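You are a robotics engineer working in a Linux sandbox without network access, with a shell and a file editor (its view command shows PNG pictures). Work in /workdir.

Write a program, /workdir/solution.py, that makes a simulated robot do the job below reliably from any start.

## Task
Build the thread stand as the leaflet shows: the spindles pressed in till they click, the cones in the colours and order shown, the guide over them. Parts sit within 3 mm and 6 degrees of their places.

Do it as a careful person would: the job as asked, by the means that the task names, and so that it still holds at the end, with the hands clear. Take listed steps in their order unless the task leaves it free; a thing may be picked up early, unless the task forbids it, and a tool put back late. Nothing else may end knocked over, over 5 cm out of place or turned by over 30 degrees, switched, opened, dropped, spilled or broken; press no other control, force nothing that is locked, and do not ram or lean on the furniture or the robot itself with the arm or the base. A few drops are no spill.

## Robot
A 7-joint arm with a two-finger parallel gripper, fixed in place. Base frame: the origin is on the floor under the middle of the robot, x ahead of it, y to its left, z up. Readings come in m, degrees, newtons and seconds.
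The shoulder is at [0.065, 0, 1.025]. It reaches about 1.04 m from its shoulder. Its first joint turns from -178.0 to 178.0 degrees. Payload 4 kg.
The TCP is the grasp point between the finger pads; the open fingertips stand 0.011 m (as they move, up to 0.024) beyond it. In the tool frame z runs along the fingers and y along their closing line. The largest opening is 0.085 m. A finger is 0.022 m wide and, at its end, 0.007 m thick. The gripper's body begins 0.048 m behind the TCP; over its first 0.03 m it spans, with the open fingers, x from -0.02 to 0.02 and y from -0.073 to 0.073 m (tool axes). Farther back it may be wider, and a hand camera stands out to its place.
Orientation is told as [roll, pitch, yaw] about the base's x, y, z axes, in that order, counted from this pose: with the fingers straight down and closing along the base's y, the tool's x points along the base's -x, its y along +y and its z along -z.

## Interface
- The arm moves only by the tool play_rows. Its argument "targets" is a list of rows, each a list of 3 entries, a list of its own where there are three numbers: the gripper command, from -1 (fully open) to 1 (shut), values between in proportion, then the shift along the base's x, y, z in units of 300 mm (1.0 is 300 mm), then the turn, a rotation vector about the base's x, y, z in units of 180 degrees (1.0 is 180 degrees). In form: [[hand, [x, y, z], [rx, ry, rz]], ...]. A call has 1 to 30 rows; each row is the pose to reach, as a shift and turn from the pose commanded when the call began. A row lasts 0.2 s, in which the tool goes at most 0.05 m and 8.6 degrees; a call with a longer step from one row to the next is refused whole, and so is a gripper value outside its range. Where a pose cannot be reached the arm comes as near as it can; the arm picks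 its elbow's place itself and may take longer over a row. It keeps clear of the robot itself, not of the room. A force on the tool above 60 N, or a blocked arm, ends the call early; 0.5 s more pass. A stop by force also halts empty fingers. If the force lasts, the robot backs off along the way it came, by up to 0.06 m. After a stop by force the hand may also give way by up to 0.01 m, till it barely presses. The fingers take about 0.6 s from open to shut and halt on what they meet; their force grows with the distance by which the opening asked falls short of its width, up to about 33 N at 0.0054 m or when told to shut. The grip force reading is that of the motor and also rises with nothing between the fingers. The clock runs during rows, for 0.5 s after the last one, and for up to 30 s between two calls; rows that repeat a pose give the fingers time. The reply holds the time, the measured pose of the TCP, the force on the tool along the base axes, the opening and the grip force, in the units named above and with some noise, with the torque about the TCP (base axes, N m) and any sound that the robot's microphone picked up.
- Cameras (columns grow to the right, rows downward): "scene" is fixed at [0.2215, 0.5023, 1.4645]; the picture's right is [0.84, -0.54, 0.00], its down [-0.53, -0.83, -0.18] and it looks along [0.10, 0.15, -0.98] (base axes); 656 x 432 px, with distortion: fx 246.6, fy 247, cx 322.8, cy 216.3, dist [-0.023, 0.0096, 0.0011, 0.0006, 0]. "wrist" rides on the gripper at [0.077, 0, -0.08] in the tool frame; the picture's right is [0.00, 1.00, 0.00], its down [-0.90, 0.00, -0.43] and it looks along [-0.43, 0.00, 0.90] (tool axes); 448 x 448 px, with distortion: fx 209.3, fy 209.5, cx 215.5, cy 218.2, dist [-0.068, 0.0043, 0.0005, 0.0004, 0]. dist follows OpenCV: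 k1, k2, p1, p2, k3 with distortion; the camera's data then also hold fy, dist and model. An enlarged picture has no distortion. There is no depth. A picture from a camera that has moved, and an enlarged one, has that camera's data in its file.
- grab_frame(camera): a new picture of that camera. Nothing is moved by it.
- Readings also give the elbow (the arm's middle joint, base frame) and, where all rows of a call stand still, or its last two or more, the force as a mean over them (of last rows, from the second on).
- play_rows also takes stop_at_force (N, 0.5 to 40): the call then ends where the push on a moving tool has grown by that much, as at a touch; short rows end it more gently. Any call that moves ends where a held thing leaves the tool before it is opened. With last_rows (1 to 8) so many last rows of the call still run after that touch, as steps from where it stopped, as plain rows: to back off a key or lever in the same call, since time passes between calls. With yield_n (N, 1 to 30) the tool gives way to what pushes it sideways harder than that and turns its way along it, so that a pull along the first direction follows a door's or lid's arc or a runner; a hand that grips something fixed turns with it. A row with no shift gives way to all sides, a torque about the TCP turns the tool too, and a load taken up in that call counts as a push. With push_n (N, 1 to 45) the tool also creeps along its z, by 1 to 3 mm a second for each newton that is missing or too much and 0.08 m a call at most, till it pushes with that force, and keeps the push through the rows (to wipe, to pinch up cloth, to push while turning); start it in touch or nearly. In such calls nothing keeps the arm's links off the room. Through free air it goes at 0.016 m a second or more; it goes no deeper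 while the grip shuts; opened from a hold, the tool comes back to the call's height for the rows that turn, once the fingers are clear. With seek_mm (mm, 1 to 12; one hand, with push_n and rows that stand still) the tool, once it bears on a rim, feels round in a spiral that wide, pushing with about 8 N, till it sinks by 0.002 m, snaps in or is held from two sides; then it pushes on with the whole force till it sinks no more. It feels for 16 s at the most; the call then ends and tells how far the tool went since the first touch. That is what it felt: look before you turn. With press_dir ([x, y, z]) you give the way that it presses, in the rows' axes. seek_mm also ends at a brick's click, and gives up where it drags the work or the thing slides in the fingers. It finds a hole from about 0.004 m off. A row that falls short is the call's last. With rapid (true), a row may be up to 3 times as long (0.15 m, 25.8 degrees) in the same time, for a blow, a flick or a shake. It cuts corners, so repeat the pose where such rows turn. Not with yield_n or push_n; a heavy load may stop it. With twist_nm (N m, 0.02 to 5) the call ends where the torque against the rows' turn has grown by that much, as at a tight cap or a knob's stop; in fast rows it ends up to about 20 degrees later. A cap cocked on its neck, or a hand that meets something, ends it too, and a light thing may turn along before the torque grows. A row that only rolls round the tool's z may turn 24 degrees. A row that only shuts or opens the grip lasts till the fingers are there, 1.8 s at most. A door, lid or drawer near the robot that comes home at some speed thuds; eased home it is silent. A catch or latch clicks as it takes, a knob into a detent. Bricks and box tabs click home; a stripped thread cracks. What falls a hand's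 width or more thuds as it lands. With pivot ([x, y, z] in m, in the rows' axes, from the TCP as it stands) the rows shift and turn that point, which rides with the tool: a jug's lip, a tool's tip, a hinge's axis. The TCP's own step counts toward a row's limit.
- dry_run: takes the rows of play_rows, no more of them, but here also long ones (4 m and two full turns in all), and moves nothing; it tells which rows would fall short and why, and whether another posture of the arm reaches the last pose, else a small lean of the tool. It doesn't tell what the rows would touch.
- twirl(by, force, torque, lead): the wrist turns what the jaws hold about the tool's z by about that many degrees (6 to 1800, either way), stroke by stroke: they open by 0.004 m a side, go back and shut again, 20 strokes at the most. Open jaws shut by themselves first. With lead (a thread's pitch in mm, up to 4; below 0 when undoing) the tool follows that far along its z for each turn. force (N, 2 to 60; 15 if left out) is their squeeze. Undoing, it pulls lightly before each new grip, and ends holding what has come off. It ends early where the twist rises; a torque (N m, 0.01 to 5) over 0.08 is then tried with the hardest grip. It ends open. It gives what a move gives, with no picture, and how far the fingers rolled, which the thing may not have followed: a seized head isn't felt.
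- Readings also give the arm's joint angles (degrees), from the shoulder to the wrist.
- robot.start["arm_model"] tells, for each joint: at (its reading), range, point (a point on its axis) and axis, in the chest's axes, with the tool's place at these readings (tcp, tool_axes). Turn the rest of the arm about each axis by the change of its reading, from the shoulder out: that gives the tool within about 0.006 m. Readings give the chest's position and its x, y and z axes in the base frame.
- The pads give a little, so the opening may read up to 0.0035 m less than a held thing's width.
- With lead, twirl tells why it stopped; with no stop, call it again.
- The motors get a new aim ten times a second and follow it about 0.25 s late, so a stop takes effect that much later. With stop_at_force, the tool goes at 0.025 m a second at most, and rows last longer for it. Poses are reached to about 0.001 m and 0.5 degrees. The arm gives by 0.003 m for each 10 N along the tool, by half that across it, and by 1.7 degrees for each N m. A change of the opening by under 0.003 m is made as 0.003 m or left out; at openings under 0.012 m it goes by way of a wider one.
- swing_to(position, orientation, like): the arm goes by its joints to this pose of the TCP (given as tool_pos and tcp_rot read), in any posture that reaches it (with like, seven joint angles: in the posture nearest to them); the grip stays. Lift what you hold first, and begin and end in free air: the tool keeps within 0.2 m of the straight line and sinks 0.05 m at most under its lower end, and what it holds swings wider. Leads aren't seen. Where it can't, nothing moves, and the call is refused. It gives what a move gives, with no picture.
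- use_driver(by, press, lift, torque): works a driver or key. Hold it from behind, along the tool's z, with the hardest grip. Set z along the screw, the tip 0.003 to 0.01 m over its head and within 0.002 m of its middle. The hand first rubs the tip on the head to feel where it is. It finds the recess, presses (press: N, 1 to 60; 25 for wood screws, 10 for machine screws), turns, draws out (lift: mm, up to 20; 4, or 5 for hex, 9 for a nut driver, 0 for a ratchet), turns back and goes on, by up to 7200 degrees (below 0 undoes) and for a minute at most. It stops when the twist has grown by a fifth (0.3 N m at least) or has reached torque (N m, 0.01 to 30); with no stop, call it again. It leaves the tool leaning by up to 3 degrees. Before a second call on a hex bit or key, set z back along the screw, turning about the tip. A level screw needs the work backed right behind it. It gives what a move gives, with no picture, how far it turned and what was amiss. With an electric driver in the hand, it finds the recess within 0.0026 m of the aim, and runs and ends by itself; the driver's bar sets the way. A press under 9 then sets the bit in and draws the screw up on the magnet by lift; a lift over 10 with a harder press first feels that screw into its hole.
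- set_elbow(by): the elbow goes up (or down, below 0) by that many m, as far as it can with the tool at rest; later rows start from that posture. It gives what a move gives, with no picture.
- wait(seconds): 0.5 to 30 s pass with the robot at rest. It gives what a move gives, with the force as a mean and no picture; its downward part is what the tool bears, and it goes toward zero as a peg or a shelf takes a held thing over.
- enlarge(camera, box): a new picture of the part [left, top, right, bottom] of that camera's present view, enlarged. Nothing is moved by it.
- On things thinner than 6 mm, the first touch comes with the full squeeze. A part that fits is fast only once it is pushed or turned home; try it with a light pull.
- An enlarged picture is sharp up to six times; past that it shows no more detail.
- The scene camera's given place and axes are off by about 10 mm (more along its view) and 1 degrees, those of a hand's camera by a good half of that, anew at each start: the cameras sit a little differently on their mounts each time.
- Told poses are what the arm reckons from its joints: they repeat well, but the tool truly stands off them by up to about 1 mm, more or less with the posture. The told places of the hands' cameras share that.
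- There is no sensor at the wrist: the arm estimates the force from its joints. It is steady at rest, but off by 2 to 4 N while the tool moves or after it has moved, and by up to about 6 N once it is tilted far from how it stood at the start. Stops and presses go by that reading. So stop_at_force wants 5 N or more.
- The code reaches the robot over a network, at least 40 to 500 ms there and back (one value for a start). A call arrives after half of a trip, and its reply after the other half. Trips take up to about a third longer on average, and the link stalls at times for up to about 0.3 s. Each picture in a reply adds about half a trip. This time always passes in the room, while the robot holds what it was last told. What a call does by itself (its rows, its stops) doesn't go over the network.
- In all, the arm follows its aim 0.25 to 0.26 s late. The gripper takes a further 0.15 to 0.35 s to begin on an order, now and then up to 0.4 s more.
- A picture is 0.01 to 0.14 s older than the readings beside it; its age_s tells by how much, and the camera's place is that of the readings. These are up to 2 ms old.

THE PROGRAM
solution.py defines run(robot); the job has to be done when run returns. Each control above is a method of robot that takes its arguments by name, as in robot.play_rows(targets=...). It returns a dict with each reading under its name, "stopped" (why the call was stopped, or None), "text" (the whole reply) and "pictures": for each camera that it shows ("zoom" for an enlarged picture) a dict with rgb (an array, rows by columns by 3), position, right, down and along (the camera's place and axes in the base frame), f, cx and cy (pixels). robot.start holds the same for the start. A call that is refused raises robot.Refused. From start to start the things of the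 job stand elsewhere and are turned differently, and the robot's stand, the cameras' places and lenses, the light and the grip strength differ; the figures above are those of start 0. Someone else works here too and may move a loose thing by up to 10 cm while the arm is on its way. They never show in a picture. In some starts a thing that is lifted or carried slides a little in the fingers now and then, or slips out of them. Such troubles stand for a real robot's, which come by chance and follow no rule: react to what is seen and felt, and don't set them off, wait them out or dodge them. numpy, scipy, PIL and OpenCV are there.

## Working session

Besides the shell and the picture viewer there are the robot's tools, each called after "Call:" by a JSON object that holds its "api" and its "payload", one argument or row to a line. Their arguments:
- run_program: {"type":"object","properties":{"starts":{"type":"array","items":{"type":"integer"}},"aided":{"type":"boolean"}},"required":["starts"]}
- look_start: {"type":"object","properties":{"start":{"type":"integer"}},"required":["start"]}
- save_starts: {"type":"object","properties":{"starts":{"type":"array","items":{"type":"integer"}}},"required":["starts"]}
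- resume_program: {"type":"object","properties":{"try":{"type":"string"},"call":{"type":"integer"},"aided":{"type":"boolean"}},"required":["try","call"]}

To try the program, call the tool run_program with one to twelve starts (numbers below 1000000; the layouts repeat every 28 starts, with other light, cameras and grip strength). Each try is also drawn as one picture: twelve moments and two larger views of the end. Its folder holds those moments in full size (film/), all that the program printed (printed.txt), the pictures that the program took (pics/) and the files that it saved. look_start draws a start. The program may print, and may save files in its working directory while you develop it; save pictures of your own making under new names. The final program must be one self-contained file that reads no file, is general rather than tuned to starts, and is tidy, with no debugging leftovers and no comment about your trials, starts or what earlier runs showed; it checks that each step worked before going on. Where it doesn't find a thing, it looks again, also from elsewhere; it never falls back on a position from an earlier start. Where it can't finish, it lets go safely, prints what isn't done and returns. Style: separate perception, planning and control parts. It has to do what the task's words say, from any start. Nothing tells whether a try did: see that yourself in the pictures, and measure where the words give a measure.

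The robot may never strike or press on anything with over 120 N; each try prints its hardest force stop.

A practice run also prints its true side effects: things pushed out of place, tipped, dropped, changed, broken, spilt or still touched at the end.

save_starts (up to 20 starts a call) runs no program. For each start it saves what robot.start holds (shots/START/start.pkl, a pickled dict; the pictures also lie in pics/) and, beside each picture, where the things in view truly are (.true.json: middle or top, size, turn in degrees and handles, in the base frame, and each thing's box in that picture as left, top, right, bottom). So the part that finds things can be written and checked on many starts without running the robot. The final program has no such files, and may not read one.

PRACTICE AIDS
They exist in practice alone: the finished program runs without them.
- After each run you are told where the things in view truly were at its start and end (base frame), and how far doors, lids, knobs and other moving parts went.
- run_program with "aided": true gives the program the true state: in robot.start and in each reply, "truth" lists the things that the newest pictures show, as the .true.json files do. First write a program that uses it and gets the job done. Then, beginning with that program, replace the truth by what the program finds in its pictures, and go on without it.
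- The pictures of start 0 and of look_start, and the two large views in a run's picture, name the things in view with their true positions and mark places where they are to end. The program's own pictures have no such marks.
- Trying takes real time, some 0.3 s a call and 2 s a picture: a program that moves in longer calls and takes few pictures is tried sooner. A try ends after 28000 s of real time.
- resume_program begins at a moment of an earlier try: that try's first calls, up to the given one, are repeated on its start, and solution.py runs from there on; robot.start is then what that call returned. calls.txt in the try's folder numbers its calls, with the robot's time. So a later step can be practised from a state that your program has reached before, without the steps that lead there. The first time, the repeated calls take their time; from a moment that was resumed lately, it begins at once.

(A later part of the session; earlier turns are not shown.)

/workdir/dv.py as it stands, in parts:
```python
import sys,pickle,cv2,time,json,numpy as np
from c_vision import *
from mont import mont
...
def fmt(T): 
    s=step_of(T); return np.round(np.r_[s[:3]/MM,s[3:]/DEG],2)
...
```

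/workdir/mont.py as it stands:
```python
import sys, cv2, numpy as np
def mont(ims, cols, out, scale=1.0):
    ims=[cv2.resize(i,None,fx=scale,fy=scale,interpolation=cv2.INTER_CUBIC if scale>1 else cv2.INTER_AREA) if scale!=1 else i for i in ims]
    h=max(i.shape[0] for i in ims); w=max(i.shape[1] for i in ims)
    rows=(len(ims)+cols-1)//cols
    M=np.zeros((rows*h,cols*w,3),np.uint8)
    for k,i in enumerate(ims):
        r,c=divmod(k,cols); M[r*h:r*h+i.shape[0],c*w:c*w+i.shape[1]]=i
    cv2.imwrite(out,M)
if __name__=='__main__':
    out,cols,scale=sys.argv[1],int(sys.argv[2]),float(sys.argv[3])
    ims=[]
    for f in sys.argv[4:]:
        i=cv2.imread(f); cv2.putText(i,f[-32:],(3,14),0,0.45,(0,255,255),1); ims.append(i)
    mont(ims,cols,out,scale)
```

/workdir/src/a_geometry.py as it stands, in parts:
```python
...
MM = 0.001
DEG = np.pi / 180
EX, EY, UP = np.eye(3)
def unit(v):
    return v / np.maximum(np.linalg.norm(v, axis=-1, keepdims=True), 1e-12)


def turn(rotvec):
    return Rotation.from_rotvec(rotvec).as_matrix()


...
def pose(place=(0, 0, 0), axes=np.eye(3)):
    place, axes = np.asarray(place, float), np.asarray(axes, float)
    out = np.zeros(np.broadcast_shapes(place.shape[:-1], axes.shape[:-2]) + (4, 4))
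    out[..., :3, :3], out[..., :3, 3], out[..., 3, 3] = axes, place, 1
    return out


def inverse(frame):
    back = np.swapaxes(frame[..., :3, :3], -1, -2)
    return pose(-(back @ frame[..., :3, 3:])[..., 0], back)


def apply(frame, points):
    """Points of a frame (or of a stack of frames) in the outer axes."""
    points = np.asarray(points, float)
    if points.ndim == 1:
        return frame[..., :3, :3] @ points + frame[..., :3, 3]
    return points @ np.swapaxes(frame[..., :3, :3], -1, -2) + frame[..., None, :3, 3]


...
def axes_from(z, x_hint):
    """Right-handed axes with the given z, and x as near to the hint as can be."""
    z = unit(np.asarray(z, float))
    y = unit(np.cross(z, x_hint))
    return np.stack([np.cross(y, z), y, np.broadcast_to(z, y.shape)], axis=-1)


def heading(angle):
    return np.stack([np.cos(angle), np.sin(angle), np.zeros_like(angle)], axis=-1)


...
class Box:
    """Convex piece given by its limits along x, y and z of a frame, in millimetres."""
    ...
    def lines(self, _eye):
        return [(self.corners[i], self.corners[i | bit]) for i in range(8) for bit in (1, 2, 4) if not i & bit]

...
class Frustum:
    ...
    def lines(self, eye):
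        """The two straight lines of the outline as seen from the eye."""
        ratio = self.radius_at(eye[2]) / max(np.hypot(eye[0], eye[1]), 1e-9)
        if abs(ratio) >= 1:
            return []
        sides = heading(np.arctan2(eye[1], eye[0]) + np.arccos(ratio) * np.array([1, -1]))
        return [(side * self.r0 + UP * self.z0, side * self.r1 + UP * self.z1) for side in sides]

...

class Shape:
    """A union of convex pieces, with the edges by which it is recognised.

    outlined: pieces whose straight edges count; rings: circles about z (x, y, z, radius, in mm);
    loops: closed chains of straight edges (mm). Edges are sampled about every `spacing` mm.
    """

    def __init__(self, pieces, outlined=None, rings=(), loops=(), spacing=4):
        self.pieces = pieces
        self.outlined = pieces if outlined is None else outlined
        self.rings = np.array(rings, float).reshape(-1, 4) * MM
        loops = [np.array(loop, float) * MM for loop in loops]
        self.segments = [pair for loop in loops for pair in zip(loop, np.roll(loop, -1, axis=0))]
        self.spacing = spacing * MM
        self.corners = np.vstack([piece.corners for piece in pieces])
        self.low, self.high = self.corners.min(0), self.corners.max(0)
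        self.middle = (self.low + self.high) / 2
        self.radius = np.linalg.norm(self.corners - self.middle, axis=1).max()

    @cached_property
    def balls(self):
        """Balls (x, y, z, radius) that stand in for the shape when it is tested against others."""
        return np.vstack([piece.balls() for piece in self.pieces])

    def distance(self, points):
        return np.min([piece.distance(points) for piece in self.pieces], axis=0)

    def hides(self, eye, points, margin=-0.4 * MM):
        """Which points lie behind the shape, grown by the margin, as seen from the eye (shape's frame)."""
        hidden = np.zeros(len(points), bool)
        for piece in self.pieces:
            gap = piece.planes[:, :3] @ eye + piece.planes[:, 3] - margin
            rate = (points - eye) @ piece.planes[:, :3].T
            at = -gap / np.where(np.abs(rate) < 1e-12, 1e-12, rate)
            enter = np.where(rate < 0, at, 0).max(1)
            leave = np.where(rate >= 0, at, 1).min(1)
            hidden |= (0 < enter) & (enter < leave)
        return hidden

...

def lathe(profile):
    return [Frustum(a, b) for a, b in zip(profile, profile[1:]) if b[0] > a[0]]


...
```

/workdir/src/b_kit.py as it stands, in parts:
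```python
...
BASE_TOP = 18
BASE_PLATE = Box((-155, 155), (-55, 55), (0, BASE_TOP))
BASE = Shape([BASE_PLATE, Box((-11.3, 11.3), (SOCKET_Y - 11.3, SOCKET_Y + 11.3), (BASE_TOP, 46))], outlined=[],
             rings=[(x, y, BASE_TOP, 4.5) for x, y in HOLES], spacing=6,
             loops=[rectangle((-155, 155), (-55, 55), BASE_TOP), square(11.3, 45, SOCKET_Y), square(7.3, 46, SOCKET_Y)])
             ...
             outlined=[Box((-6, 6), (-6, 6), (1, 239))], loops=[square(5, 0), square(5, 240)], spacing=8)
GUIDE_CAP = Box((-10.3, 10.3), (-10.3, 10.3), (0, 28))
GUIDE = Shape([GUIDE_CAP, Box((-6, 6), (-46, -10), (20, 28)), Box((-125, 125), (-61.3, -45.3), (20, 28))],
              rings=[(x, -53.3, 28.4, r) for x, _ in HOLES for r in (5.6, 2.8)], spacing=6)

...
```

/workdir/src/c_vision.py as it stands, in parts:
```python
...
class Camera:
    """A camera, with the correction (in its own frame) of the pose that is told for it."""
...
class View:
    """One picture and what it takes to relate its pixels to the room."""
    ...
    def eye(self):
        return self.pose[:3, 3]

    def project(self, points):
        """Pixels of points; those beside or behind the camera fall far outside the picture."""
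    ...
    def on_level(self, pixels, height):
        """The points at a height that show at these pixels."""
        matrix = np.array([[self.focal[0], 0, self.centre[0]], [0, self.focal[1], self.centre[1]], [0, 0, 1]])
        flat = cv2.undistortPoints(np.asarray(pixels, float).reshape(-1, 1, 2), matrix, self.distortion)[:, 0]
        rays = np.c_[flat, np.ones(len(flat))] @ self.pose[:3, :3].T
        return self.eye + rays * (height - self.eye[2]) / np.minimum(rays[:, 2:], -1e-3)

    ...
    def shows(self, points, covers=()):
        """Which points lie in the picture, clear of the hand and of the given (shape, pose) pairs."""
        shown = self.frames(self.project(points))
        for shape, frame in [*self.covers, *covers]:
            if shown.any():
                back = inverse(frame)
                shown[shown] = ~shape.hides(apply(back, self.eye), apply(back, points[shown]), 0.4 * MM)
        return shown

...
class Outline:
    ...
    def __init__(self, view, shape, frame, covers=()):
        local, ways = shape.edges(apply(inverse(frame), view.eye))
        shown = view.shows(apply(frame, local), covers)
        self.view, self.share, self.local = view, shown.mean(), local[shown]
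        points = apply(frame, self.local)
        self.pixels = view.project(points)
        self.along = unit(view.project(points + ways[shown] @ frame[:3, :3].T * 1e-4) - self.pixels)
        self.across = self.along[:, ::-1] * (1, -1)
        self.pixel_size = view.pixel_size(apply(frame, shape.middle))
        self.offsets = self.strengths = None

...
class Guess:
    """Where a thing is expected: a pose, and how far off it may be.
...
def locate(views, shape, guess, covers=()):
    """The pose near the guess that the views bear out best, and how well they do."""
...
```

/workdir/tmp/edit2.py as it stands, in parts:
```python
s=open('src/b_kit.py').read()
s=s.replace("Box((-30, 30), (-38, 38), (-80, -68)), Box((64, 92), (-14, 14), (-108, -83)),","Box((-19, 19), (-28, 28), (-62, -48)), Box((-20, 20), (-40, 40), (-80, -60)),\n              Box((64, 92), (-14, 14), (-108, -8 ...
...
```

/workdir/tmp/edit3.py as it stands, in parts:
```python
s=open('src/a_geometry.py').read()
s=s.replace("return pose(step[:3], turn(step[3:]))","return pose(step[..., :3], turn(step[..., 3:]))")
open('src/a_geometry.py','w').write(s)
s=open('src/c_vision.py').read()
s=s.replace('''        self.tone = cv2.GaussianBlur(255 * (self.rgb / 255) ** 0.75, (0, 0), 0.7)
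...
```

View /workdir/tmp/m1.png

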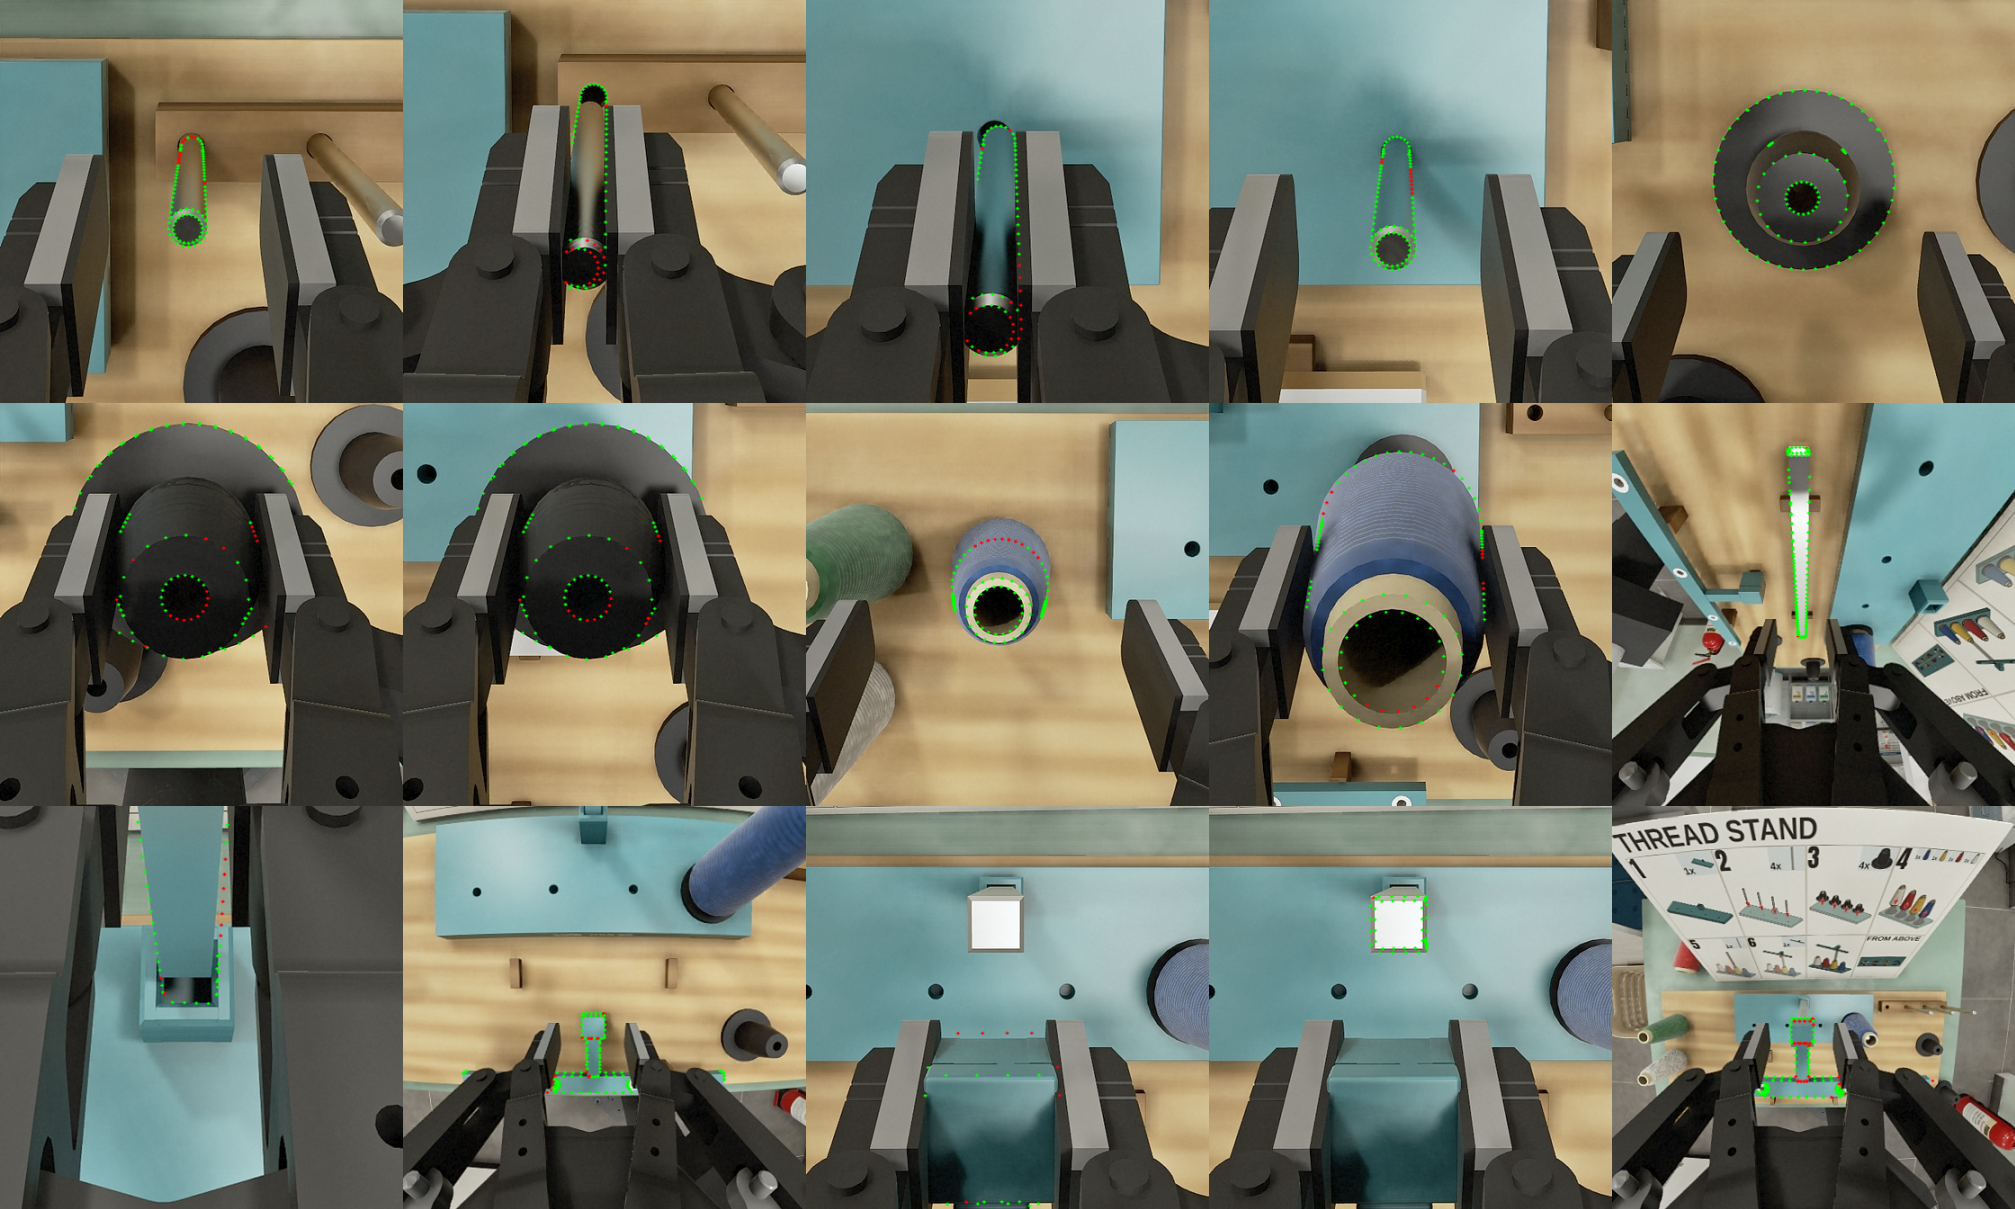

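```bash
cd /workdir && cat > tmp/edit4.py <<'E'
import re
s=open('src/a_geometry.py').read()
a=s.index('class Shape:'); b=s.index('    @cached_property\n    def balls')
s=s[:a]+'''class Shape:
    """A union of convex pieces, with the edges by which it is recognised.

    outlined: pieces whose straight edges count; rings: circles about z (x, y, z, radius, in mm);
    loops: closed chains of straight edges (mm).
    """
    SAMPLES = 36

    def __init__(self, pieces, outlined=(), rings=(), loops=()):
        self.pieces, self.outlined = pieces, outlined
        self.rings = np.array(rings, float).reshape(-1, 1, 4) * MM
        loops = [np.array(loop, float) * MM for loop in loops]
        self.segments = [pair for loop in loops for pair in zip(loop, np.roll(loop, -1, axis=0))]
        self.corners = np.vstack([piece.corners for piece in pieces])
        self.low, self.high = self.corners.min(0), self.corners.max(0)
        self.middle = (self.low + self.high) / 2
        self.radius = np.linalg.norm(self.corners - self.middle, axis=1).max()

'''+s[b:]
a=s.index('    def hides('); b=s.index('def lathe')
s=s[:a]+'''    def hides(self, eye, points, margin):
        """Which points lie behind the shape, grown by the margin, as seen from the eye (shape's frame)."""
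        rays = (points - eye).T
        hidden = np.zeros(len(points), bool)
        for piece in self.pieces:
            gap = piece.planes[:, :3] @ eye + piece.planes[:, 3] - margin
            rate = piece.planes[:, :3] @ rays
            with np.errstate(divide="ignore", invalid="ignore"):
                at = -gap[:, None] / rate
            enter, leave = np.where(rate < 0, at, 0).max(0), np.where(rate >= 0, at, 1).min(0)
            hidden |= (0 < enter) & (enter < np.minimum(leave, 1))
        return hidden

    def edges(self, eye):
        """Points and directions along each edge (edges by samples by 3), as seen from the eye (shape's frame)."""
        ends = np.reshape(self.segments + [line for piece in self.outlined for line in piece.lines(eye)], (-1, 2, 3))
        start, span = ends[:, :1], ends[:, 1:] - ends[:, :1]
        around = heading(np.arange(self.SAMPLES) * 2 * np.pi / self.SAMPLES)
        straight = start + span * np.linspace(0.07, 0.93, self.SAMPLES)[:, None]
        round_ = self.rings[..., :3] + self.rings[..., 3:] * around
        ways = [np.broadcast_to(unit(span), straight.shape), np.broadcast_to(np.cross(UP, around), round_.shape)]
        return np.concatenate([straight, round_]), np.concatenate(ways)


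'''+s[b:]
open('src/a_geometry.py','w').write(s)
s=open('src/b_kit.py').read()
s=re.sub(r', spacing=\d+','',s).replace(', outlined=[],',',')
s=s.replace('''GUIDE_CAP = Box((-10.3, 10.3), (-10.3, 10.3), (0, 28))
GUIDE = Shape([GUIDE_CAP, Box((-6, 6), (-46, -10), (20, 28)), Box((-125, 125), (-61.3, -45.3), (20, 28))],
              rings''','''GUIDE_PIECES = [Box((-10.3, 10.3), (-10.3, 10.3), (0, 28)), Box((-6, 6), (-46, -10), (20, 28)),
                Box((-125, 125), (-61.3, -45.3), (20, 28))]
GUIDE = Shape(GUIDE_PIECES, outlined=GUIDE_PIECES, rings''')
open('src/b_kit.py','w').write(s)
s=open('src/c_vision.py').read()
a=s.index('        local, ways = shape.edges('); b=s.index('        self.across = self.along')
s=s[:a]+'''        eye = apply(inverse(frame), view.eye)
        local, ways = shape.edges(eye)
        facing = ~shape.hides(eye, local.reshape(-1, 3), -0.4 * MM).reshape(local.shape[:2])
        shown = facing.copy()
        shown[facing] = view.shows(apply(frame, local[facing]), covers)
        gaps = np.linalg.norm(np.diff(view.project(apply(frame, local)), axis=1), axis=-1).mean(1)
        stride = np.ceil(np.maximum(shown.sum(1) / 18, 2 / (gaps + 1e-6))).astype(int)[:, None]
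        kept = shown & (np.cumsum(shown, axis=1) % stride == stride // 2)
        self.view, self.share, self.local = view, shown.sum() / max(facing.sum(), 1), local[kept]
        points = apply(frame, self.local)
        self.pixels = view.project(points)
        self.along = unit(view.project(points + ways[kept] @ frame[:3, :3].T * 1e-4) - self.pixels)
'''+s[b:]
s=s.replace('''            if shown.any():
                back = inverse(frame)
                shown[shown] = ~shape.hides(apply(back, self.eye), apply(back, points[shown]), 0.4 * MM)
''','''            rays, to_middle = points - self.eye, apply(frame, shape.middle) - self.eye
            nearest = np.clip(rays @ to_middle / (rays ** 2).sum(-1), 0, 1)[..., None] * rays
            doubtful = shown & (np.linalg.norm(nearest - to_middle, axis=-1) < shape.radius)
            if doubtful.any():
                back = inverse(frame)
                shown[doubtful] = ~shape.hides(apply(back, self.eye), apply(back, points[doubtful]), 0.4 * MM)
''')
open('src/c_vision.py','w').write(s)
E
python3 tmp/edit4.py; cat > src/d_search.py <<'E'
from c_vision import *  # LINK


def find_base(view):
    """The base's pose from one picture, by its colour, its size and its edges; None if it doesn't show."""
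    logs = np.log(cv2.GaussianBlur(view.rgb, (0, 0), 1) + 8)
    red, green, blue = np.moveaxis(logs - np.median(logs - logs.mean(-1, keepdims=True), axis=(0, 1)), -1, 0)
    found = []
    for least in (0.12, 0.25):
        teal = (np.minimum(green, blue) - red > least) & (np.abs(blue - green) < 0.22)
        teal = cv2.morphologyEx(teal.astype(np.uint8), cv2.MORPH_OPEN, np.ones((3, 3)))
        blobs = sorted(cv2.findContours(teal, cv2.RETR_EXTERNAL, cv2.CHAIN_APPROX_NONE)[0], key=cv2.contourArea)
        for blob in blobs[-4:]:
            rim = view.on_level(blob[:, 0], view.eye[2] - 1) - view.eye
            middle, sides, angle = cv2.minAreaRect(rim[:, :2].astype(np.float32))
            if not 2.1 * min(sides) < max(sides) < 3.5 * min(sides):
                continue
            top = view.eye + np.r_[middle, -1] * 2 * BASE_PLATE.half[0] / max(sides)
            for yaw in angle + 90 * (sides[1] > sides[0]) + np.array([0, 180]):
                frame = pose(top - UP * BASE_TOP * MM, turn(UP * yaw * DEG))
                found.append(locate([view], BASE, Guess(frame, (6, 6, 15, 1, 1, 2), frame)))
    frame, borne = max(found, key=lambda entry: entry[1], default=(None, 0))
    return pose(frame[:3, 3], axes_from(UP, frame[:3, 0])) if borne > 0.55 else None
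E
sed -i 's/from c_vision import/from d_search import/' dv.py; cat >> dv.py <<'E'
STARTS=list(range(29))+[34,37,55,56,62]
def truths(s):
    th={}
    for c in ('scene','wrist'):
        for t in json.load(open(f'shots/{s}/pics/000_{c}.true.json'))['things']: th[(t['name'],tuple(t['centre']))]=t
    return list(th.values())
def true_base(th):
    for t in th:
        R=turn(UP*t['yaw']*DEG)
        if 'stand base' in t['name']: return pose([*t['centre'][:2],.75],R)
    for t in th:
        R=turn(UP*t['yaw']*DEG)
        if 'board' in t['name']: return pose([*t['centre'][:2],.75],R)@pose([0,.078,0])
    sp=[t for t in th if t['name']=='spindle']; R=turn(UP*sp[0]['yaw']*DEG)
    return pose([*np.mean([t['centre'] for t in sp],0)[:2],.75],R)@pose([-.2495,-.027,0])
E
cat > tmp/t4.py <<'E'
from dv import *
for s in STARTS:
    d=pickle.load(open(f'shots/{s}/start.pkl','rb')); B=true_base(truths(s)); out=[]
    for c in ('scene','wrist'):
        v=View(d['pictures'][c],Camera()); t=time.time(); f=find_base(v)
        out.append('None' if f is None else f"{fmt(inverse(B)@f)[[0,1,2,5]]} {time.time()-t:.1f}s")
    print(s,*out)
E
./py tmp/t4.py
```

```text
0 [  1.79 -10.91  13.02   0.42] 0.8s None
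1 [-16.98  -2.59   7.96  -0.22] 0.8s [ 5.65 -4.87 -3.79 -0.29] 0.2s
2 [  0.47   4.55 -16.28   1.22] 0.7s None
3 [-15.22   6.9   13.59   0.21] 0.9s [ 1.33 -2.59  0.92  0.58] 0.7s
4 [-4.43 -5.14 -0.57 -0.14] 0.8s None
5 [  4.61   7.22 -17.97  -0.07] 0.7s None
6 [  2.17  -7.86 -15.97  -0.52] 0.7s [-3.36 -0.91  2.78  0.29] 0.6s
7 [-8.97 14.91 10.15  0.45] 0.7s None
8 [10.41 -7.14  1.9   0.19] 0.5s [-223.6   743.75 -855.25   -0.97] 0.6s
9 [16.45 14.7   4.59 -0.14] 0.9s [-360.59 1857.93 -571.09  100.88] 0.7s
10 [ 0.28 -9.07 -7.42  0.29] 0.6s [-3.1   4.96 -0.67 -0.02] 0.9s
11 [ 5.88 -2.14  3.9  -0.19] 0.7s [ 1.92 -3.09 -7.33  0.07] 0.6s
12 [ 12.4   -0.31 -14.7    0.05] 0.3s [ 2.1   1.36 -1.74 -0.26] 0.6s
13 [-0.83 20.89  2.01  1.35] 0.7s [ -1.26   2.58 -15.32  -0.52] 0.6s
14 [-5.63 25.56  4.05  0.09] 0.8s [-10.03  -0.3   11.92   0.59] 0.9s
15 [ 7.71  1.6  -0.72  0.07] 0.9s [ 1.71 -6.13 -3.06  0.55] 0.9s
16 [-7.4   0.55 -5.57 -0.97] 0.7s None
17 [ 7.25  0.34 -6.45  0.11] 0.8s None
18 [-9.99 -8.12 17.02  0.23] 0.6s [ -85.4   743.33 -706.96  179.61] 0.3s
19 [ 6.88  5.73 10.15 -0.23] 1.0s None
20 [ 0.25  1.39 -4.95 -0.74] 0.6s None
21 [ 17.34   5.01 -17.69   0.8 ] 0.7s [ 0.82  6.58 -6.97 -0.23] 0.7s
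22 [-2.55 -0.94  6.19  0.18] 1.0s [-3118.97 -2380.   -2023.77     3.93] 0.5s
23 [13.07 -9.29 -9.24 -0.15] 1.3s [-3.13  1.11 -1.84  0.03] 1.1s
24 [ 12.29   1.97 -14.53  -0.18] 0.9s [-1244.9    725.49 -1605.12    -1.01] 0.9s
25 [-27.02   6.15  10.42   0.26] 1.2s [ 3.09 -9.01  3.57  0.44] 0.4s
26 [ -0.32   1.27 -15.6    0.96] 0.6s None
27 [ 12.37 -11.65 -11.85  -0.01] 0.8s [-3.88 -3.36 11.66 -0.07] 0.7s
28 [ 3.73 -4.92  2.64 -0.5 ] 0.7s None
34 [  2.71  -1.77 -18.75  -1.64] 0.8s [-3.48 -1.82  6.63 -0.4 ] 0.5s
37 [  7.63   0.66 -13.39  -1.24] 1.2s None
55 [  4.69  20.19 -31.43   0.21] 0.7s [-3.81 -1.52 -0.64 -0.17] 0.9s
56 [ 5.15  4.81 10.59 -0.49] 0.9s [-0.31  2.88 -6.26 -0.54] 0.8s
62 [21.11  7.95 -0.13  0.06] 0.8s [  6.12  -2.47 -12.13  -0.11] 0.7s
```

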